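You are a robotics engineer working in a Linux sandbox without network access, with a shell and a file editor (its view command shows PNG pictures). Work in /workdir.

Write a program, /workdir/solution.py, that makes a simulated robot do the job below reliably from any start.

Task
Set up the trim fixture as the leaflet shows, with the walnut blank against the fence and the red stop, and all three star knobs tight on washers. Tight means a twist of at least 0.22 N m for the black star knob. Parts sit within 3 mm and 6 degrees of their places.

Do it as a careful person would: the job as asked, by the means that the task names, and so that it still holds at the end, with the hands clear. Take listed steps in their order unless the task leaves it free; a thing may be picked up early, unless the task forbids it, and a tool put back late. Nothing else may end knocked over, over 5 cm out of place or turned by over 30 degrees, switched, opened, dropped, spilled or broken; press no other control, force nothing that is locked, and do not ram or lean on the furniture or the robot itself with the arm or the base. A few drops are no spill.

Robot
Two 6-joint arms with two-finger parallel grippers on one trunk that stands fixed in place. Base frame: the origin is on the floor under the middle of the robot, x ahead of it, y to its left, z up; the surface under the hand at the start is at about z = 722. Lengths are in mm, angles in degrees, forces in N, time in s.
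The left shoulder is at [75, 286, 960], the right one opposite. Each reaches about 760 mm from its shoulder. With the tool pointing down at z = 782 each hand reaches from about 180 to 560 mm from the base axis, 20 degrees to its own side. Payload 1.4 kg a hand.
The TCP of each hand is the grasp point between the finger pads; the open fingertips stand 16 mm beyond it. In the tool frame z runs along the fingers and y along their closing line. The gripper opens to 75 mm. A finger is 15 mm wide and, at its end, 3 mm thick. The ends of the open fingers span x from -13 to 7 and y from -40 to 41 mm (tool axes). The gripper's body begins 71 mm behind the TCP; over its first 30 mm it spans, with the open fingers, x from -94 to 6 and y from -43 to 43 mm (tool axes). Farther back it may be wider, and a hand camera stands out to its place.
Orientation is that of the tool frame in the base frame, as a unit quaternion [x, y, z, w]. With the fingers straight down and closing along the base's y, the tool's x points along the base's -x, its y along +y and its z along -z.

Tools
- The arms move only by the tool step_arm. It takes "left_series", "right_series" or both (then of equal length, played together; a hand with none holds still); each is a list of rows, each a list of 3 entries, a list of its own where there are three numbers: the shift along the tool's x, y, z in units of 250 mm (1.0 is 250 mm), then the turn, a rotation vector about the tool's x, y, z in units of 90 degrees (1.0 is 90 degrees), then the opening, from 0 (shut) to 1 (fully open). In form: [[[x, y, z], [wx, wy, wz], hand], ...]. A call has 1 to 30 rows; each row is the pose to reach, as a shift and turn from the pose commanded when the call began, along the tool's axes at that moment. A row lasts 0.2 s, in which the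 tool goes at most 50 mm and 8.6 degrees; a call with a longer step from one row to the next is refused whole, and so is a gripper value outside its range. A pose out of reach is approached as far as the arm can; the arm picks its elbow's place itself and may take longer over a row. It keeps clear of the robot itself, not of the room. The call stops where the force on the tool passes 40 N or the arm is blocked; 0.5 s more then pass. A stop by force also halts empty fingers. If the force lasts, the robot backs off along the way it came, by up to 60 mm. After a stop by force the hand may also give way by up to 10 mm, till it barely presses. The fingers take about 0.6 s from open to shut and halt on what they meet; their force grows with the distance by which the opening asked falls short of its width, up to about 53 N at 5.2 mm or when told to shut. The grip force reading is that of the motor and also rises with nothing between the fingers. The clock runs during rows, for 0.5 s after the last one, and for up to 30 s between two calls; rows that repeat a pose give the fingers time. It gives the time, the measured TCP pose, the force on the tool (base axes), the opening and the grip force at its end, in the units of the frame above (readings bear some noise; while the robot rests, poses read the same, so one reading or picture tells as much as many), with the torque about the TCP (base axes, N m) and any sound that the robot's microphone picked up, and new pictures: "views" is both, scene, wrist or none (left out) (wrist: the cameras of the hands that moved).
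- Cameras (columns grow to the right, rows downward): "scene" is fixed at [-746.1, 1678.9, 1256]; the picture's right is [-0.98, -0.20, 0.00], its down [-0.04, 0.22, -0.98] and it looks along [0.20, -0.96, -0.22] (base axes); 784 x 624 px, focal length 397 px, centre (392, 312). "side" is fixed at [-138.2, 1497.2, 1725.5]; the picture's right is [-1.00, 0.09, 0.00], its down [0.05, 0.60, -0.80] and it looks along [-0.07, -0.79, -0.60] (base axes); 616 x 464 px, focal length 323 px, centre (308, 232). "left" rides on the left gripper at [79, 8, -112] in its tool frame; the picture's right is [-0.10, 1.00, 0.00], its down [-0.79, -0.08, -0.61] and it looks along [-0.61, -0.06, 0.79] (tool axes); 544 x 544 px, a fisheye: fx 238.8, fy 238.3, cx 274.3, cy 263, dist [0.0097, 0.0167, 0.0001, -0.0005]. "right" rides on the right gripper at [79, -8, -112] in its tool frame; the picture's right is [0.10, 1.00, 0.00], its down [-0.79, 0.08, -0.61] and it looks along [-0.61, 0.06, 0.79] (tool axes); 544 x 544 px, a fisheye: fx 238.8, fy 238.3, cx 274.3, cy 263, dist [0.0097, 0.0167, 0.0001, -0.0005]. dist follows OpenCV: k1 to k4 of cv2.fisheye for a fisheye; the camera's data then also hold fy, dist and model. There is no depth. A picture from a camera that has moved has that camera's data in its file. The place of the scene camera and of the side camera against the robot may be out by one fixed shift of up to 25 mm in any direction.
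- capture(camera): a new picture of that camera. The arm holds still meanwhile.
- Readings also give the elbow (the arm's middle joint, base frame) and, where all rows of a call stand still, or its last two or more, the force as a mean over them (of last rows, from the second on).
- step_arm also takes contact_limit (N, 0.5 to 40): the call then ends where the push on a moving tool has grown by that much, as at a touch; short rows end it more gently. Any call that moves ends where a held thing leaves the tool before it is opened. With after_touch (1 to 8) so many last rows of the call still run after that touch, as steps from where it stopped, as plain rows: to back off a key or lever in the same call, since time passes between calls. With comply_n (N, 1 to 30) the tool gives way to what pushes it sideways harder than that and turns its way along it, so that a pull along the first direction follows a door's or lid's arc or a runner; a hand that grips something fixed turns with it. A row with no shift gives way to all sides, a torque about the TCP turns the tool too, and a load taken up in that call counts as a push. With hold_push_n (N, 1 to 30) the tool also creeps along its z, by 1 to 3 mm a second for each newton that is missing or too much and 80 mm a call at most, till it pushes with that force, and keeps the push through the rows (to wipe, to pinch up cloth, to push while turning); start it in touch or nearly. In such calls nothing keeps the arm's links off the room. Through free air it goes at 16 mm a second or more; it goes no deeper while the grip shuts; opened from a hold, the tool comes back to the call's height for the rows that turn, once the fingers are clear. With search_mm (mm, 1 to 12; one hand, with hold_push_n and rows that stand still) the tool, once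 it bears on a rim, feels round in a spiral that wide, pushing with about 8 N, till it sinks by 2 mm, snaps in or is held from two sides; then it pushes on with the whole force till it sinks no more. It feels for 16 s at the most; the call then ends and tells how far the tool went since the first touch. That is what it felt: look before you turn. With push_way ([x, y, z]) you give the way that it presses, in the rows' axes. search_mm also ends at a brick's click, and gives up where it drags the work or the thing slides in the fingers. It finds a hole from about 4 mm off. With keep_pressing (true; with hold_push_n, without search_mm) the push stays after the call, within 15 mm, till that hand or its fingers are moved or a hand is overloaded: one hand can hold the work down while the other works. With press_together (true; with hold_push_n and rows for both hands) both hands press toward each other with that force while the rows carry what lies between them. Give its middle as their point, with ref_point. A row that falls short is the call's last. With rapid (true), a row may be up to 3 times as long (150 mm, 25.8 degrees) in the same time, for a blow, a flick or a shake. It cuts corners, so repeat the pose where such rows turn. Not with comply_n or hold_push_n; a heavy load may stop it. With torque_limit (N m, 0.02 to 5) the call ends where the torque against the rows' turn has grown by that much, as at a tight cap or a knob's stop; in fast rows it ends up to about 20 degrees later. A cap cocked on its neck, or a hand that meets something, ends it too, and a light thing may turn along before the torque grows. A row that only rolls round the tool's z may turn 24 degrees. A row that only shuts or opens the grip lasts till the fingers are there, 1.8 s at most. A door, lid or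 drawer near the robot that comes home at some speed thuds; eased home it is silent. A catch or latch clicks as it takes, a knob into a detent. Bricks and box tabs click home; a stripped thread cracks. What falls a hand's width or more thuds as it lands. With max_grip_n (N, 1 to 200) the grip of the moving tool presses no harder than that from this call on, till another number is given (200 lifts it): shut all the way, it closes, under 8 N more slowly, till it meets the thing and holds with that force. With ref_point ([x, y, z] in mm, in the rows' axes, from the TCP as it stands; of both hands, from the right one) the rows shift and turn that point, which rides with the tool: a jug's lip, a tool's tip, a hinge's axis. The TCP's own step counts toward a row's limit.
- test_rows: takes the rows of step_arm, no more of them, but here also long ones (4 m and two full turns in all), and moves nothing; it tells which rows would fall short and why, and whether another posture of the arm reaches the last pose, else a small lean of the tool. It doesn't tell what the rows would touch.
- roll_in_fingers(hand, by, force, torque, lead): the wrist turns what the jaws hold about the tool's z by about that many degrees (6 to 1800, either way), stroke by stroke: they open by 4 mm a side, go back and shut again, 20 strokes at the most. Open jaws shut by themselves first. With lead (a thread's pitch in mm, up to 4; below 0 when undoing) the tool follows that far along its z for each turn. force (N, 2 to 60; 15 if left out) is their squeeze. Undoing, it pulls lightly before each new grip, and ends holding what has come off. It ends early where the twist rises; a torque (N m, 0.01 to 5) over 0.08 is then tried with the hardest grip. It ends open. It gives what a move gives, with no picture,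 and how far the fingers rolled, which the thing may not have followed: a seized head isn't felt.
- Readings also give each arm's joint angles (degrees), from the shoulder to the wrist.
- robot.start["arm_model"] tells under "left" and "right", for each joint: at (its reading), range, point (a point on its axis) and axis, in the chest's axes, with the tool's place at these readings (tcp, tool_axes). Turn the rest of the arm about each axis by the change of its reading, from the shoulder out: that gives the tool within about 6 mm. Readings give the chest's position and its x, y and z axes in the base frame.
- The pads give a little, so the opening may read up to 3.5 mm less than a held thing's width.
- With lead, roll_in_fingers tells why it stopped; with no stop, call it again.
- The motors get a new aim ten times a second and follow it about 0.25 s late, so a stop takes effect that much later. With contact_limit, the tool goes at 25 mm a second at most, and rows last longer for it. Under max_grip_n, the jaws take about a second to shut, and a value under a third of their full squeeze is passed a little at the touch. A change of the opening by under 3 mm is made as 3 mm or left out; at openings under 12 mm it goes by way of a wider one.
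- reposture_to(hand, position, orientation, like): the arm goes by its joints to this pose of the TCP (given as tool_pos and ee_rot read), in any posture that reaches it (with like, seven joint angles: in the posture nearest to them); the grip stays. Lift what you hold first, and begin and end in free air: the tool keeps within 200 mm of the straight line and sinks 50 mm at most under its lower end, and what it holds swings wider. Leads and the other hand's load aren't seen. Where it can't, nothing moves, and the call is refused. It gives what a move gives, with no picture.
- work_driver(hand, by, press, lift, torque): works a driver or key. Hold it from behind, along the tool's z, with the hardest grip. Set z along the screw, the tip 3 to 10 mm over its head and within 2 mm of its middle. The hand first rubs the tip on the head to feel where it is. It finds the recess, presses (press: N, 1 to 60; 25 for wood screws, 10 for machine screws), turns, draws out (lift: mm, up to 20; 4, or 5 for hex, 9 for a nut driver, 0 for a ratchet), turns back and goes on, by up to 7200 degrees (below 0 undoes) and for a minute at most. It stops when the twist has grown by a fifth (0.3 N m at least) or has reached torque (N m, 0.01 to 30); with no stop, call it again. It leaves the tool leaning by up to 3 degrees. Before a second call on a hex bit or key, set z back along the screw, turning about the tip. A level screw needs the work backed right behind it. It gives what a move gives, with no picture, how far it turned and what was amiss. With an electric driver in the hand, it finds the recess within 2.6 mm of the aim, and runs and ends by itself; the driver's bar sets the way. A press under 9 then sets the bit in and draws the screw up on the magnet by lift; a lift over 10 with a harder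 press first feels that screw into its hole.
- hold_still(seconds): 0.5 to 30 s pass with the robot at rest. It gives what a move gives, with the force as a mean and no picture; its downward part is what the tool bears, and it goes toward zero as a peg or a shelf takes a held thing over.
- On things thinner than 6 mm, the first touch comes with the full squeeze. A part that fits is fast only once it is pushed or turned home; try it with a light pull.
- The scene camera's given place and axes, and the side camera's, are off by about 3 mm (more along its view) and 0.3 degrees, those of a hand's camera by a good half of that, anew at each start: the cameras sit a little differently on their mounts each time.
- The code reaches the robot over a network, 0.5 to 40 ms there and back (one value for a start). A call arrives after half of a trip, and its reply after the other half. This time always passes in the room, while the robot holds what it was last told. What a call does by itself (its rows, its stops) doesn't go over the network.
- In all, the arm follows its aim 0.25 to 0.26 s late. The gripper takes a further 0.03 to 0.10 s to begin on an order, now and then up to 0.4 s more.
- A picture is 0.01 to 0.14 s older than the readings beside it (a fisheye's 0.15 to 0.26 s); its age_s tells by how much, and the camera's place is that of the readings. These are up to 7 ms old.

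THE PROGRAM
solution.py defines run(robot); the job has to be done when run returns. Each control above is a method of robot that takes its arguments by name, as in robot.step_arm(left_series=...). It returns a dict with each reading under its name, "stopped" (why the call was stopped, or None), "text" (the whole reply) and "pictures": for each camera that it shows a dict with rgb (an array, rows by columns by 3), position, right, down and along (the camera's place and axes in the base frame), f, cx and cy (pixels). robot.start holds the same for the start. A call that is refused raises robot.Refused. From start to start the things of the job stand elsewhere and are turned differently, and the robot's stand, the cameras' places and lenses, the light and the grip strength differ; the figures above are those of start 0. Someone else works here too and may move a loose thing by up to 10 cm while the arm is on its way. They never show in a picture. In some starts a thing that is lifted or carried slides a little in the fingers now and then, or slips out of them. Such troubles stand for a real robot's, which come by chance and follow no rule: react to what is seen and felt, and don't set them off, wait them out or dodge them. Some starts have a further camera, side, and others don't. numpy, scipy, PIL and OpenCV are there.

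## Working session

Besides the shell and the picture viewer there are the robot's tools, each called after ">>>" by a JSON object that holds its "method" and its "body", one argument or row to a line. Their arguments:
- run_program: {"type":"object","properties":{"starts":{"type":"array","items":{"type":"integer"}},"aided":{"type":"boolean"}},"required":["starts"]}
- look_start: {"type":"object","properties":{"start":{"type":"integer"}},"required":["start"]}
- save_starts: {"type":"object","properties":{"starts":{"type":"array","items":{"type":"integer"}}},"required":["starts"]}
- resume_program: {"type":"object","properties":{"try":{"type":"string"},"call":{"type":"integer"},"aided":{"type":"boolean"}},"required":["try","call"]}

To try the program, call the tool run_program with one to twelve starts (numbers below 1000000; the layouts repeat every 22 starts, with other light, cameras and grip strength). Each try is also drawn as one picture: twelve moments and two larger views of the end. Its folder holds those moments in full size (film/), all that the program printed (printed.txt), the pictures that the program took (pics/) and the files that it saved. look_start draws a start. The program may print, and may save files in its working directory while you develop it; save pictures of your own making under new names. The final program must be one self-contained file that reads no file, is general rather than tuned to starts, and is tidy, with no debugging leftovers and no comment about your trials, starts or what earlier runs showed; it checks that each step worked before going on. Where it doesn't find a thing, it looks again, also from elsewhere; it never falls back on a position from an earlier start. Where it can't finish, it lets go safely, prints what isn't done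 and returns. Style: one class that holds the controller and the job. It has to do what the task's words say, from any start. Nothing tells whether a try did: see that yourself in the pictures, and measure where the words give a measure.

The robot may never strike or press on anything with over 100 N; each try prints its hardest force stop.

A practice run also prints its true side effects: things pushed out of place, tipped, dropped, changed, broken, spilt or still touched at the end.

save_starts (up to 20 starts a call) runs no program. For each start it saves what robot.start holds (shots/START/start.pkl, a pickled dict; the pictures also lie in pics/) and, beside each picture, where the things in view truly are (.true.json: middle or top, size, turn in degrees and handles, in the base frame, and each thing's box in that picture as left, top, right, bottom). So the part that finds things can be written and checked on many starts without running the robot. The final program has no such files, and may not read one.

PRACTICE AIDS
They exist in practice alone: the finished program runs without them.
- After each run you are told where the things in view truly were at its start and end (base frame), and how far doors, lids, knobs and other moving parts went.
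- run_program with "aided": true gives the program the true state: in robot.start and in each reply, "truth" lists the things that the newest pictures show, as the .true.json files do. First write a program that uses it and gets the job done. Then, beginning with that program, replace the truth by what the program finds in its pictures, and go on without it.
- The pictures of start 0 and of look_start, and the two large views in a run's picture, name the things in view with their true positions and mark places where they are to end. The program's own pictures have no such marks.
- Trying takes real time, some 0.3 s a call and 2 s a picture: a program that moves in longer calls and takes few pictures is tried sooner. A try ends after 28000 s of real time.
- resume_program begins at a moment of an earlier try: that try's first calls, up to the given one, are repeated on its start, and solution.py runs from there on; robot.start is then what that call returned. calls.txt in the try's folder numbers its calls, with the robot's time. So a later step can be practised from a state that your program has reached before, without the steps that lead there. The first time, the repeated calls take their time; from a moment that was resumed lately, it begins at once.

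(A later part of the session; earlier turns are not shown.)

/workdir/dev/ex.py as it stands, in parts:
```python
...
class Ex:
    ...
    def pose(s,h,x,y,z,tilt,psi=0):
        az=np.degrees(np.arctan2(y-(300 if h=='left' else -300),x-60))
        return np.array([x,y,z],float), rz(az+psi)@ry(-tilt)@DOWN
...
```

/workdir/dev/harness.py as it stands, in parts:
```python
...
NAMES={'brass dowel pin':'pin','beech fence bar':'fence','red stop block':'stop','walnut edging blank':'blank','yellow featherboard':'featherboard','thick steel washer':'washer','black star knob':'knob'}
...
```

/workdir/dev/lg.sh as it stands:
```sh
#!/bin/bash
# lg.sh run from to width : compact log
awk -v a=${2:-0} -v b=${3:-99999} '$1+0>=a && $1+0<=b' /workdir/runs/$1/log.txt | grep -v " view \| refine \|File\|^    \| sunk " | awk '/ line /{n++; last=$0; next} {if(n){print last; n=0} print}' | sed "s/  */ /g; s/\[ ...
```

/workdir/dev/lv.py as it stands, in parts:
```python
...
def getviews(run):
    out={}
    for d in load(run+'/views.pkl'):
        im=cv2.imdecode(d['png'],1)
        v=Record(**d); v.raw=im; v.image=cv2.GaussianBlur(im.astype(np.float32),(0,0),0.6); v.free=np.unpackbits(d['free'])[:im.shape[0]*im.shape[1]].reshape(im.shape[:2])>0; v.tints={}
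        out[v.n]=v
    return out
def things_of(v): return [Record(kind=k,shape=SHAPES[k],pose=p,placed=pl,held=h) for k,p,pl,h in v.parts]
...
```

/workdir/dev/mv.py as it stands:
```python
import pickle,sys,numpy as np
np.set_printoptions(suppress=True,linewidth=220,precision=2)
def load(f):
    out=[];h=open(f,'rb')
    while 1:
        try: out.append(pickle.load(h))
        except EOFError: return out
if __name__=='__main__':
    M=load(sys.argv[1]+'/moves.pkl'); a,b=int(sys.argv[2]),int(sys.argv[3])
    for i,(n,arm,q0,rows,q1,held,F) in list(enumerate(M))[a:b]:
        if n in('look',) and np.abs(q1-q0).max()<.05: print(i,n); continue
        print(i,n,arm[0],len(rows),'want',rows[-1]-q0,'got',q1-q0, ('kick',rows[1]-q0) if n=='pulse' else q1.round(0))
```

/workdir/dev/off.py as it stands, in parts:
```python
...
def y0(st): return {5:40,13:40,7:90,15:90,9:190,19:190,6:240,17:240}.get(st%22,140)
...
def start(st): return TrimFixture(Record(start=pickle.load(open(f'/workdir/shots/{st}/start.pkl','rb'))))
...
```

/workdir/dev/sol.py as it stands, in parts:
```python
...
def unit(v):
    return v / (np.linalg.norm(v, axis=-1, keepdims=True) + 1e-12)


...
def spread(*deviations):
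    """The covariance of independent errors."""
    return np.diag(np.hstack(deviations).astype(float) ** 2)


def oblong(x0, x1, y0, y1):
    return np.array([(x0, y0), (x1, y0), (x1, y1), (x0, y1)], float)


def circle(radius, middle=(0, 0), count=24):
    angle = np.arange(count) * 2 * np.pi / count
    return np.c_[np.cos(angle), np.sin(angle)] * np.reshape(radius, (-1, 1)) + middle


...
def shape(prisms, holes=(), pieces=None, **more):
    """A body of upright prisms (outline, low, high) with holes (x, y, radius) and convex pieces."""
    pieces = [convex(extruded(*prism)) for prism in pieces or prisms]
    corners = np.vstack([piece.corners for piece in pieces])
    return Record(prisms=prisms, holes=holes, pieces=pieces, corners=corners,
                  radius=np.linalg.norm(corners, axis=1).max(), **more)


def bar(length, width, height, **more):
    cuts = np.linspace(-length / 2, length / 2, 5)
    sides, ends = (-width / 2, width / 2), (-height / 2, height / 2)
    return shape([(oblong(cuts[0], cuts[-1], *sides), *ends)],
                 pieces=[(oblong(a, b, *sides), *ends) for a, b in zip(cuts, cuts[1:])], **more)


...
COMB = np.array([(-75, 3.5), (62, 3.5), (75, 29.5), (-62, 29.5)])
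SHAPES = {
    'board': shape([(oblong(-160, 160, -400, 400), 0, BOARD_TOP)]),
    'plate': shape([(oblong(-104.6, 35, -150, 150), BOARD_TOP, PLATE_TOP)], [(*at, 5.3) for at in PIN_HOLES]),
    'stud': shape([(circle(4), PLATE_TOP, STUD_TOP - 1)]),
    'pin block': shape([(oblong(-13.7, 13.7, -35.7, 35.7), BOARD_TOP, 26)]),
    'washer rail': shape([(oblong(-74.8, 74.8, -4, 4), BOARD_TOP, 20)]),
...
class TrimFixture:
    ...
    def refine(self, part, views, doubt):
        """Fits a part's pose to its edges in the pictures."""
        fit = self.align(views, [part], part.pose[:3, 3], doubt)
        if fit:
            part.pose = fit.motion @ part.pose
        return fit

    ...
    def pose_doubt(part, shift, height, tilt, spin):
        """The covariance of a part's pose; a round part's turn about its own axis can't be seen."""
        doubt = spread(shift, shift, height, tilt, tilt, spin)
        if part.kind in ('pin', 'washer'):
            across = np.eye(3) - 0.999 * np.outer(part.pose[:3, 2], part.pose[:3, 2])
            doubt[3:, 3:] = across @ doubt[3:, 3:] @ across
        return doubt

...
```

```bash
cd /workdir; export OMP_NUM_THREADS=1 OPENBLAS_NUM_THREADS=1; cat dev/hb.py; cat dev/off.py; cat dev/t27.py; cat dev/t25.py | head -40; cat dev/lv.py
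```

```text
# hb.py runs : bias of the held part's estimate (truth - estimate) near the seats
from off import *
from mv import load
import sys
for run in sys.argv[1:]:
    st=int(run.split('start')[1]); G=[]; prev=None
    D=list(load('/workdir/runs/%s/views.pkl'%run))
    for d in D:
        h=[(k,p) for k,p,pl,held in d['parts'] if held]
        if not h: prev=None; continue
        k,p=h[0]; T=d['truth']; L=T if isinstance(T,list) else [t for v in T.values() for t in (v['things'] if isinstance(v,dict) else v)]
        L=[np.array(t['centre'])-(545,y0(st),722) for t in L if NAMES.get(t['name'])==k]
        if not L or p[2,3]<40: continue
        t=min(L,key=lambda t:np.linalg.norm(t-p[:3,3]))
        if prev is None: prev=[]; G.append((k,d['call'],prev))
        prev.append(np.r_[t-p[:3,3],unit(p[:3,3]-d['pose'][:3,3])])
    print(run,' '.join('%s@%d n%d %s r%.1f|'%(k[:2],c,len(v),np.median(v[1:],0)[:3].round(1).tolist(),np.median([x[:3]@x[3:] for x in v[1:]])) for k,c,v in G if len(v)>3 and k!='blank'))
from sol import *
import pickle,json,glob,time
from vis import save
np.set_printoptions(suppress=True,linewidth=200,precision=1)
NAMES={'brass dowel pin':'pin','beech fence bar':'fence','red stop block':'stop','walnut edging blank':'blank','yellow featherboard':'featherboard','thick steel washer':'washer','black star knob':'knob'}
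def y0(st): return {5:40,13:40,7:90,15:90,9:190,19:190,6:240,17:240}.get(st%22,140)
def truths(st):
    th={}
    for f in glob.glob(f'/workdir/shots/{st%22}/pics/*.true.json'):
        for t in json.load(open(f))['things']:
            if t['name'] in NAMES: th[(t['name'],tuple(t['centre']))]=t
    return [Record(kind=NAMES[t['name']],shape=SHAPES[NAMES[t['name']]],tilt=t['tilt'],placed=False,pose=frame(np.array(t['centre'])-(545,y0(st),722),turn(t['yaw']*Z))) for t in th.values()]
def overlay(c,view,things,s=2,mask=True):
    im=cv2.resize(view.image.clip(0,255).astype(np.uint8),None,fx=s,fy=s,interpolation=cv2.INTER_CUBIC)
    eye=view.pose[:3,3]
    for t in things:
        P,W,k=c.edges(t,eye); ok=np.ones(len(P),bool)
        for o in things: ok&=~c.hidden_by(o,eye,P,-0.3)
        for p in (c.project(view,P[ok])+.5)*s-.5:
            if np.abs(p).max()<1e4: cv2.circle(im,tuple(np.round(p*16).astype(int)),8,(255,0,255),-1,cv2.LINE_AA,4)
    if mask:
        cs,_=cv2.findContours(cv2.resize(view.free.astype(np.uint8),None,fx=s,fy=s),cv2.RETR_LIST,cv2.CHAIN_APPROX_NONE); cv2.drawContours(im,cs,-1,(0,255,0),1)
    return im
def start(st): return TrimFixture(Record(start=pickle.load(open(f'/workdir/shots/{st}/start.pkl','rb'))))
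def crop(c,v,at,size,px=250,things=(),allthings=()):
    eye=v.pose[:3,3]; at=np.array(at,float); z=at-eye; D=np.linalg.norm(z); z/=D; x=unit(np.cross(z,Z)); y=np.cross(z,x)
    a=(np.arange(px)-px/2+.5)/px*size
    uv=c.project(v,at+a[None,:,None]*x+a[:,None,None]*y).astype(np.float32)
    im=cv2.remap(v.image.astype(np.float32),uv,None,cv2.INTER_LANCZOS4).clip(0,255).astype(np.uint8)
    for t in things:
        P,W,k=c.edges(t,eye); ok=np.ones(len(P),bool)
        for o in list(things)+list(allthings): ok&=~c.hidden_by(o,eye,P,-0.3)
        d=P[ok]-eye; d=d/(d@z)[:,None]*D
        for p in np.c_[d@x,d@y]/size*px+px/2-.5:
            if np.abs(p).max()<1e4: cv2.circle(im,tuple(np.round(p*16).astype(int)),12,(255,0,255) if t.kind!='stop' else (0,255,255),-1,cv2.LINE_AA,4)
    cv2.putText(im,'%d el%d'%(D,np.degrees(np.arcsin(-z[2]))),(3,12),0,0.42,(0,0,255))
    return im
def allviews():
    V=pickle.load(open('/workdir/dev/views.pkl','rb'))
    for st,v in V: v.image=v.image.astype(np.float32)
    return V
from t26 import *
def err(b,T):
    t=min((t for t in T if t.kind==b.kind),key=lambda t:np.linalg.norm((t.pose-b.pose)[:3,3])); e=np.linalg.norm((t.pose-b.pose)[:3,3])
    tilt=np.degrees(np.arccos(b.pose[2,2].clip(-1,1))); dy=(np.degrees(np.arctan2(b.pose[1,0],b.pose[0,0])-np.arctan2(t.pose[1,0],t.pose[0,0]))+180)%360-180
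    per={'knob':60,'fence':180,'blank':180,'pin':1,'washer':1}.get(b.kind,360); dy=(dy+per/2)%per-per/2
    if b.kind=='knob' and 20<t.tilt<170: dy=0
    bad=e>2.2 or abs(tilt-t.tilt)>4 or abs(dy)>3
    return '%s%.2f'%(b.kind[:2],b.likeness)+('!e%.0f,t%d/%d,y%d'%(e,tilt,t.tilt,dy) if bad else '')
if __name__=='__main__':
  for run in sys.argv[1:]:
    st=int(run.split('start')[1]); V=getviews('/workdir/runs/'+run); c=start(st%22); views=[V[i] for i in range(10)]; T=truth_parts(st); t0=time.time(); o=[]
    for kind,n in COUNTS.items():
        F=c.find(kind,views,n); c.parts+=F; o+=[err(b,T) for b in F]+['MISS '+kind]*(n-len(F))
    print(st,'%.0fs'%(time.time()-t0),' '.join(o),flush=True)
    L=[l.split() for l in open('/workdir/runs/'+run+'/log.txt') if 'LOOKED' in l]; o=[]; t0=time.time()
    P=sorted([t for t in T if t.kind in('knob','stop','featherboard','blank')]+[[t for t in T if t.kind=='washer'][0]],key=lambda t:t.pose[1,3])
    for t,a,b in zip(P,L[::2],L[1::2]):
        keep=list(c.parts); c.parts=[p for p in keep if not(p.kind==t.kind and np.linalg.norm((p.pose-t.pose)[:2,3])<15)]
        F=c.find(t.kind,[V[int(x[3])] for x in (a,b) if x[3]!='None'],1,t.pose[:3,3],t.shape.radius+30); o+=[err(b,T) for b in F] or ['MISS '+t.kind]; c.parts=keep
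    if L: print('     close %.0fs'%(time.time()-t0),' '.join(o),flush=True)
from off import *
def world(st):
    c=start(st)
    for a in c.arms: a.stand=frame((-545,-y0(st),-722))
    c.parts=truths(st)
    for t in c.parts:
        if t.tilt>20: t.pose=t.pose@frame(rotation=turn(t.tilt*X))
    return c
def desc(c,m):
    if not m: return 'NONE'
    return '%s c%.1f st%d tilt %d/%d w%d'%(m.arm.name[0],m.cost,m.station,np.degrees(np.arccos(-(m.start@m.grip)[2,2])),np.degrees(np.arccos(-(m.end@m.grip)[2,2])),m.width)
SEAT=dict(fence=frame((12.7,0,PLATE_TOP+15),turn(90*Z)),stop=frame((-38.4,-112.2,PLATE_TOP+8),turn(-90*Z)),blank=frame((-19,20.3,PLATE_TOP+10),turn(90*Z)),featherboard=frame((-44.8,35.15,PLATE_TOP+8),turn(-90*Z)))
def put(c,k):
    if k=='pin':
        for t,h in zip([t for t in c.parts if t.kind=='pin'],PIN_HOLES): t.pose=frame((*h,42)); t.placed=True
    else:
        t=[t for t in c.parts if t.kind==k][0]; t.pose=SEAT[k]; t.placed=True
if __name__=='__main__':
  for st in map(int,sys.argv[1:]) if (sys:=__import__('sys')) else 0:
    c=world(st); g=lambda k:[t for t in c.parts if t.kind==k][0]
    s=g('stop'); d=[np.linalg.norm((carry(c.stand(a),a.points[0])-s.pose[:3,3])[:2]) for a in c.arms]
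    a=desc(c,c.plan(s,raised(SEAT['stop'],2))); put(c,'pin'); put(c,'fence')
    b=desc(c,c.plan(s,raised(SEAT['stop'],2))); put(c,'stop'); put(c,'blank')
    print(st,'d %d %d'%tuple(d),'early',a,'| late',b,'| feather',desc(c,c.plan(g('featherboard'),raised(SEAT['featherboard'],19))),flush=True)
from off import *
from mv import load
import sys
def getviews(run):
    out={}
    for d in load(run+'/views.pkl'):
        im=cv2.imdecode(d['png'],1)
        v=Record(**d); v.raw=im; v.image=cv2.GaussianBlur(im.astype(np.float32),(0,0),0.6); v.free=np.unpackbits(d['free'])[:im.shape[0]*im.shape[1]].reshape(im.shape[:2])>0; v.tints={}
        out[v.n]=v
    return out
def things_of(v): return [Record(kind=k,shape=SHAPES[k],pose=p,placed=pl,held=h) for k,p,pl,h in v.parts]
def grid(ims,cols):
    while len(ims)%cols: ims.append(ims[0]*0)
    return np.vstack([np.hstack(ims[i:i+cols]) for i in range(0,len(ims),cols)])
if __name__=='__main__':
    # lv.py run views... [size=..] [at=x,y,z] [ov=0/1]
    o=dict(a.split('=') for a in sys.argv[2:] if '=' in a); ns=[int(a) for a in sys.argv[2:] if '=' not in a]
    V=getviews('/workdir/runs/'+sys.argv[1]); c=start(0); ims=[]
    for n in ns:
        v=V[n if n>=0 else max(V)+1+n]; T=things_of(v); held=[t for t in T if t.held]
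        if 'size' in o:
            at=eval(o['at']) if 'at' in o else (held[0].pose[:3,3] if held else v.tool[:3,3])
            for ov in ([0,1] if o.get('ov','2')=='2' else [int(o['ov'])]):
                im=crop(c,v,at,float(o['size']),int(o.get('px',300)),(T+c.fixed)*ov)
                cv2.putText(im,'#%d'%v.n,(3,26),0,0.42,(255,0,0)); ims.append(im)
        else:
            im=overlay(c,v,(T+c.fixed)*int(o.get('ov',1)),int(o.get('s',1))); cv2.putText(im,'#%d'%v.n,(3,16),0,0.5,(255,0,0)); ims.append(im)
    save(ims,min(len(ims),int(o.get('cols',4 if 'size' in o else 2))))
```

```bash
cd /workdir/dev; export OMP_NUM_THREADS=1 OPENBLAS_NUM_THREADS=1; cat > t31.py <<'E'
# in-hand / seated fits of a kind with other model sizes, against truth
from lv import *
import sys,sol
def truth_of(v,k,st,near):
    T=v.truth; L=T if isinstance(T,list) else [t for x in T.values() for t in (x['things'] if isinstance(x,dict) else x)]
    L=[np.array(t['centre'])-(545,y0(st),722) for t in L if NAMES.get(t['name'])==k]
    return min(L,key=lambda t:np.linalg.norm(t-near)) if L else None
c=start(0)
M=[(22,35,8),(21.75,34.75,7.8),(21.6,34.6,7.7)]
for run in sys.argv[1:]:
    st=int(run.split('start')[1]); V=getviews('/workdir/runs/'+run)
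    vs=[v for v in V.values() if any(k=='stop' and h and p[2,3]>50 and p[0,3]>-100 for k,p,pl,h in v.parts)][:12]
    o=[]
    for a,b,h in M:
        SHAPES['stop']=shape([(oblong(-a,a,-b,b),-h,h)],[(0,-13,4.4)],mass=.05); E=[]
        for v in vs:
            c.parts=things_of(v); p=[t for t in c.parts if t.held][0]
            for _ in range(2): c.refine(p,[v],spread(2,2,2,.5,.5,.5))
            t=truth_of(v,'stop',st,p.pose[:3,3]); e=t-p.pose[:3,3]; E.append(np.r_[e,e@unit(p.pose[:3,3]-v.pose[:3,3])])
        if E: o.append(str(np.mean(E,0).round(1)))
    print(run,len(vs),*o,flush=True)
E
python3 t31.py 021_start221 021_start220 021_start224 021_start232 021_start240
```

```text
021_start221 12 [-1.5  0.2  1.3 -2. ] [-0.3  0.1  0.1 -0.3] [ 0.4  0.1 -0.6  0.7]
021_start220 6 [-1.2  0.   0.4 -1.2] [ 0.2 -0.1 -0.8  0.6] [ 1.  -0.1 -1.4  1.6]
021_start224 6 [-1.2  0.1  1.2 -1.7] [-0.   0.  -0.1  0. ] [ 0.6 -0.  -0.7  1. ]
021_start232 12 [-1.3  0.1  1.  -1.6] [-0.3  0.1  0.2 -0.3] [ 0.4  0.  -0.4  0.6]
021_start240 3 [-1.2  0.1  1.5 -1.9] [ 0.1  0.   0.3 -0.1] [ 0.8 -0.  -0.4  0.8]
```

```bash
cd /workdir/dev; export OMP_NUM_THREADS=1 OPENBLAS_NUM_THREADS=1; cat > t32.py <<'E'
from lv import *
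import sys,sol
def truth_of(v,k,st,near):
    T=v.truth; L=T if isinstance(T,list) else [t for x in T.values() for t in (x['things'] if isinstance(x,dict) else x)]
    L=[np.array(t['centre'])-(545,y0(st),722) for t in L if NAMES.get(t['name'])==k]
    return min(L,key=lambda t:np.linalg.norm(t-near)) if L else None
c=start(0)
def fb(s):
    C=COMB+[(s,0),(-s,0),(-s,-s),(s,-s)]
    return shape([(np.vstack([oblong(-75+s, 75-s, -29.5+s, 3.5)[:3], C[[1, 2, 3, 0]]]), -8+s, 8-s)],[(45, -14.6, 4.6), (-45, -14.6, 4.6)],[(oblong(-75+s, 75-s, -29.5+s, 3.5), -8+s, 8-s), (C, -8+s, 8-s)], mass=0.12)
mk={'featherboard':fb,'fence':lambda s:bar(280-2*s,30-2*s,30-2*s,holes=[(100, 0, 5.3), (-100, 0, 5.3)]),'blank':lambda s:bar(220-2*s,12-2*s,20-2*s),
 'washer':lambda s:shape([(circle(12-s), -1.5+s, 1.5-s)], [(0, 0, 4.5)]),'pin':lambda s:shape([(circle(5-s), -24.6, 24.6)])}
for run in sys.argv[2:]:
  st=int(run.split('start')[1]); V=getviews('/workdir/runs/'+run)
  for kind in sys.argv[1].split(','):
    vs=[v for v in V.values() if any(k==kind and h and p[2,3]>40 and p[0,3]>-100 for k,p,pl,h in v.parts)][:8]
    o=[]
    for s in (0,.12,.25):
        SHAPES[kind]=mk[kind](s); E=[]
        for v in vs:
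            c.parts=things_of(v); p=[t for t in c.parts if t.held][0]
            for _ in range(2): c.refine(p,[v],c.pose_doubt(p,2,2,.5,.5))
            t=truth_of(v,kind,st,p.pose[:3,3]); e=t-p.pose[:3,3]; E.append(np.r_[e,e@unit(p.pose[:3,3]-v.pose[:3,3])])
        if E: o.append(str(np.mean(E,0).round(1)))
    if vs: print(run,kind[:5],len(vs),*o,flush=True)
E
python3 t32.py featherboard,fence,washer,pin 021_start220 021_start224 021_start232 021_start240 | sort -k2,2
```

```text
021_start224 feath 5 [ 0.6 -0.2 -0.   0.1] [ 0.6 -0.4 -0.5  0.6] [ 0.5 -0.5 -1.   1.1]
021_start232 feath 7 [ 0.6 -0.1  0.2 -0.1] [ 0.6 -0.4 -0.3  0.4] [ 0.6 -0.6 -0.8  1. ]
021_start240 feath 4 [ 0.6 -0.3  0.1  0.1] [ 0.6 -0.5 -0.4  0.5] [ 0.6 -0.6 -0.8  1. ]
021_start220 fence 8 [ 0.1 -0.5 -0.   0.4] [ 0.1 -0.7 -0.7  0.9] [ 0.  -0.9 -1.4  1.5]
021_start224 fence 4 [ 0.  -0.2 -0.   0.2] [-0.1 -0.4 -0.7  0.8] [-0.1 -0.7 -1.5  1.4]
021_start232 fence 5 [-0.1 -0.5 -0.7  0.9] [-0.1 -0.7 -1.4  1.4] [-0.2 -0.8 -2.2  2. ]
021_start240 fence 7 [ 0.2 -0.4 -0.2  0.4] [ 0.1 -0.5 -0.8  0.9] [ 0.1 -0.7 -1.6  1.5]
021_start220 pin 8 [-0.6 -0.3 -0.3 -0.5] [-0.1 -0.3 -0.5  0.1] [ 0.5 -0.2 -0.8  0.8]
021_start224 pin 8 [-0.7 -0.3 -0.2 -0.7] [-0.5 -0.3 -0.2 -0.4] [-0.  -0.3 -0.4  0.1]
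021_start232 pin 8 [-1.4 -0.1 -0.2 -1.2] [-1.  -0.  -0.4 -0.6] [-0.3  0.1 -0.8  0.2]
021_start240 pin 8 [-1.1 -0.1 -0.3 -0.8] [-0.4 -0.2 -0.5 -0.1] [ 0.2 -0.2 -0.8  0.6]
021_start224 washe 8 [-1.1  0.5 -0.3 -0.9] [-0.5  0.2 -0.8 -0.1] [ 0.1 -0.1 -1.2  0.7]
021_start232 washe 8 [-1.  -0.3  0.1 -1.3] [-0.5 -0.2 -0.3 -0.5] [-0.1 -0.1 -0.7  0.2]
021_start240 washe 8 [-0.8  0.3 -0.4 -0.6] [-0.3  0.1 -0.7  0.1] [ 0.3 -0.3 -1.1  0.8]
```

```bash
cd /workdir; export OMP_NUM_THREADS=1 OPENBLAS_NUM_THREADS=1; grep -h "SLID\|slipped" runs/02*/log.txt | wc -l; grep -c "SLID" runs/021*/log.txt; grep -h "CKPT\|END" runs/021_start224/log.txt; dev/lg.sh 021_start224 400 620 150 | head -60
```

```text
13
runs/021_start220/log.txt:1
runs/021_start221/log.txt:4
runs/021_start222/log.txt:0
runs/021_start224/log.txt:2
runs/021_start229/log.txt:1
runs/021_start232/log.txt:2
runs/021_start237/log.txt:0
runs/021_start240/log.txt:3
59 == CKPT 0 t=148 real=248 cpu=34
92 == CKPT 1 t=214 real=324 cpu=37
132 == CKPT 2 t=281 real=405 cpu=39
161 == CKPT 3 t=339 real=481 cpu=44
204 == CKPT 4 t=408 real=556 cpu=46
239 == CKPT 5 t=475 real=634 cpu=50
287 == CKPT 6 t=569 real=754 cpu=56
312 == CKPT 7 t=621 real=832 cpu=59
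338 == CKPT 8 t=675 real=920 cpu=63
377 == CKPT 9 t=746 real=1032 cpu=67
580 == CKPT 10 t=1194 real=1796 cpu=81
806 == CKPT 11 t=1684 real=2529 cpu=97
1000 END t=2116 real=3032 cpu=104
402 SEAT knob 0.39 [0.3 0.1 -0.1 0.2 0.6 0.4]
402 seat-truth 1 [-59.1 80.3 67.2] ([-59, 80, 67], 75, 0)
402 screw left 120 0.2 45.0 0.0
404 knob 0.44 [-0.2 0.1 -0.3 0. -0. -0.2]
410 stroke -29.82 -120.0 66.82 34.5 0.03 [-0.3 -1.4 0.9]
416 stroke 0.0 -120.0 66.51 34.5 0.05 [-1.3 0. 0.2]
422 stroke 0.0 -120.0 66.09 34.5 0.06 [1.4 -1. 1.2]
428 stroke -0.0 -120.0 65.68 34.5 0.02 [-1.7 0.1 0.2]
430 knob 0.36 [-0.2 -0. -0.3 0.1 -0. 2.1]
435 stroke 2.09 -120.0 64.94 34.5 0.06 [-2.3 0. -0.1]
441 stroke 0.0 -120.0 64.51 34.8 0.05 [-2. -0.5 0.1]
448 stroke -0.0 -120.0 64.1 34.5 0.06 [0.6 -0.6 -0.4]
455 stroke 0.0 -120.0 63.68 34.8 0.09 [1.4 -0.9 0.6]
457 knob 0.35 [-0.1 0. -0.4 0.1 0. 1.7]
462 stroke 1.67 -120.0 62.86 34.5 0.0 [-0.1 0. 1.8]
468 stroke -0.0 -120.0 62.43 34.5 0.05 [0.1 0.7 0. ]
475 stroke 0.0 -120.0 62.02 34.5 0.05 [0. -0.5 0.6]
483 stroke 0.0 -120.0 61.6 34.5 0.05 [-1.8 -1. 0.1]
485 knob 0.36 [-0.1 -0. -0.1 0.1 -0. 1.3]
491 stroke 1.27 -120.0 61.13 34.5 0.04 [0.1 -1.2 0.6]
493 knob 0.37 [-0.1 -0.1 0.2 0.1 0. 0.8]
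506 stroke 0.75 -120.0 60.92 34.5 0.09 [-0.8 -1.5 -0.7]
508 knob 0.35 [-0.1 0. -0.1 0. 0. 1.1]
521 stroke 1.12 -120.0 60.37 34.5 0.07 [1.6 -0.9 0.4]
523 knob 0.33 [-0.1 -0.1 0.2 0.1 0. 0.7]
536 stroke 0.73 -120.0 60.19 34.8 0.01 [0.5 -1.1 0.1]
538 knob 0.33 [-0.1 -0. -0. 0. 0. 0.5]
554 stroke 0.53 -120.0 59.73 34.5 0.03 [-2. 0.4 0. ]
556 knob 0.33 [-0.2 -0. -0. 0.1 0. 0.5]
568 stroke 0.49 -120.0 59.31 34.8 0.44 [0.5 -1.2 -0.3]
570 knob 0.32 [-0.2 -0.1 0.3 0.1 0. 5.8]
571 MISHAP row 6 steps farther than a row can; nothing moved
571 screw left 120 0.2 45.0 0.0
573 knob 0.43 [0.2 -0. 0.4 -0. 0. -0.3]
577 stroke 5.49 -7.06 59.63 35.4 0.51 [-0.4 -0.6 0.6]
580 SEAT knob 0.48 [0.1 0. -0.3 -0.3 0.4 8.5]
580 seat-truth 1 [-59.3 80.2 59.6] ([-59, 80, 60], 107, 0)
580 == CKPT 10 t=1194 real=1796 cpu=81
585 fetch knob [99.9 -323.2 25. ] [((0.38), [100.2, -323.5, 23.7])]
585 PLAN knob right 8.21 1.12 4
587 hover knob 0.22
587 hover-truth [100.3 -323.3 23.6] ([100, -323, 24], -172, 0)
591 gripped 34.2 [-1.1 -0.3 -0.6 -0.2 0.3 0.1]
598 put [-0.9 1.3 0.9 0. 0.7 -0.8] [-0.4 -0.8 -0.5]
605 fetch knob [-210.9 41.3 25. ] [((0.5), [-209.4, 40.3, 12.3])]
605 PLAN knob left 3.12 0.05 1
607 hover knob 0.42
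607 hover-truth [-209.3 40.5 12.2] ([-209, 41, 12], -121, 0)
612 gripped 33.9 [-0.3 0. -1. 0.4 0.1 0.1]
```

```bash
cd /workdir; for r in 220 221 224 229 232 240; do grep -B3 -A1 "SLID" runs/021_start$r/log.txt | grep -v "view" | sed 's/  */ /g' | cut -c1-110 | sed "s/^/$r /"; done | grep -v "^... --" | head -70
```

```text
220 258 refine blank 22/57 [-0.3 0.1 -0.8 -2.3 0.3 -0. ] at [-17.4 17.3 44.2]
220 258 refine blank 32/58 [-0.3 -1.7 -0.6 -4.6 0.1 0.2] at [-17.4 15.4 44.4]
220 258 SLID
220 258 line 7 [ 0.6 3.7 0. 3.5 0.5 -0.3] 5.51
221 77 refine pin 7/22 [ 0.3 0.1 0.2 -0. -0.1 0. ] at [14.3 99.7 59.6]
221 77 refine pin 11/21 [ 3.1 -0.7 -0.2 -0.5 -1.8 0. ] at [17.1 98.9 59.2]
221 77 SLID
221 77 line 1 [-3. 1.1 0. 0.4 2. 0.5] 5.21
221 330 refine blank 21/41 [-0.2 -0.3 -0.5 -1. -0. -0.2] at [-18.6 19.2 54.1]
221 330 refine blank 38/63 [-0.4 -0.5 -0.6 -2.4 0. -0.2] at [-18.8 18.9 54. ]
221 330 SLID
221 330 line 0 [ 1.5 -0.2 -10.6 2.3 0.4 0.3] 15.07
221 345 refine blank 20/41 [ 0.1 0.1 0.3 0.5 0. -0.3] at [-16.3 17.8 45.9]
221 345 refine blank 36/67 [-0.5 -0.2 -2.8 -5.5 0.2 0.1] at [-16.9 17.5 42.8]
221 345 SLID
221 345 line 3 [-0.6 2.1 0. 6.8 0.9 -0.2] 3.95
221 350 refine blank 14/43 [ 0. -0.5 -0.5 -1.1 -0. -0.1] at [-16. 18.3 41.1]
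221 350 refine blank 37/69 [-0.3 -0.1 -1.9 -4.3 0.1 -0.2] at [-16.3 18.7 39.8]
221 350 SLID
221 350 line 4 [-0.8 0.4 3.6 4.9 0.5 0.1] 0.91
224 110 refine pin 4/19 [ 0.4 0.6 0.8 0.2 -0.2 -0. ] at [ 8.2 -98.1 72.3]
224 110 refine pin 8/19 [ 1.2 1.2 0.9 0.6 -0.8 0. ] at [ 9. -97.5 72.4]
224 110 SLID
224 219 refine blank 31/65 [-0.4 -0.3 -0.8 -1.6 0.7 0.2] at [-20. 23.7 43.8]
224 219 refine blank 43/66 [-0.5 -0.5 -2.3 -2.6 0.7 0.2] at [-20.1 23.6 42.3]
224 219 SLID
224 219 line 0 [ 2.7 -4.7 0. 1.9 -0.7 -0.2] 3.4
229 294 refine pin 5/21 [ 0.3 0.2 0. -0. -0.1 0. ] at [ 8.6 -98.7 55. ]
229 294 refine pin 8/17 [ 5. -1.8 1.5 -1.3 -4.2 -0. ] at [ 13.4 -100.7 56.4]
229 294 SLID
229 294 line 4 [-0.4 -0.1 0. 0.8 3.6 0.8] 2.47
232 107 refine pin 7/19 [ 0.1 0.2 0.1 0. -0. -0. ] at [ 14.7 -100.2 59.1]
232 107 refine pin 11/19 [ 2. 1.3 0.2 0.9 -1.6 0. ] at [ 16.5 -99.1 59.2]
232 107 SLID
232 107 line 1 [-3.2 -0.2 0. -0.8 1.9 0.8] 5.24
232 412 refine knob 8/53 [ 0. 0.1 0.1 0.2 0.3 -0.8] at [-59. 79.7 68. ]
232 412 refine knob 12/53 [-0.5 0.1 0.3 -1. 2.8 0.9] at [-59.5 79.8 68.2]
232 412 SLID
232 412 entered [-0.1 -0.4 -5.7 -0.4 2.6 -0.6] [-0.5 -0.3 1.6]
240 109 refine pin 5/19 [ 0.7 0.4 0.9 0.2 -0.3 -0. ] at [ 11.1 -94.6 79.9]
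240 109 refine pin 9/19 [ 2.4 1.5 0.4 0.8 -1.2 0. ] at [ 12.9 -93.5 79.4]
240 109 SLID
240 210 refine blank 30/55 [-0.2 0.1 -0.4 -0.7 -0. -0.3] at [-23.3 18.8 61.5]
240 210 refine blank 50/86 [-0.3 0.5 -1. -1.5 0.1 -0.2] at [-23.3 19.2 60.9]
240 210 SLID
240 212 refine blank 32/55 [-0.1 0.2 -0.4 -0.4 -0. -0. ] at [-18.9 24.6 44. ]
240 212 refine blank 52/87 [-0.3 0.4 -2.7 0.8 0.1 -0.1] at [-19.1 24.8 41.8]
240 212 SLID
240 212 line 0 [ 1.3 -6.4 0. -1. -0. 0.1] 2.85
```

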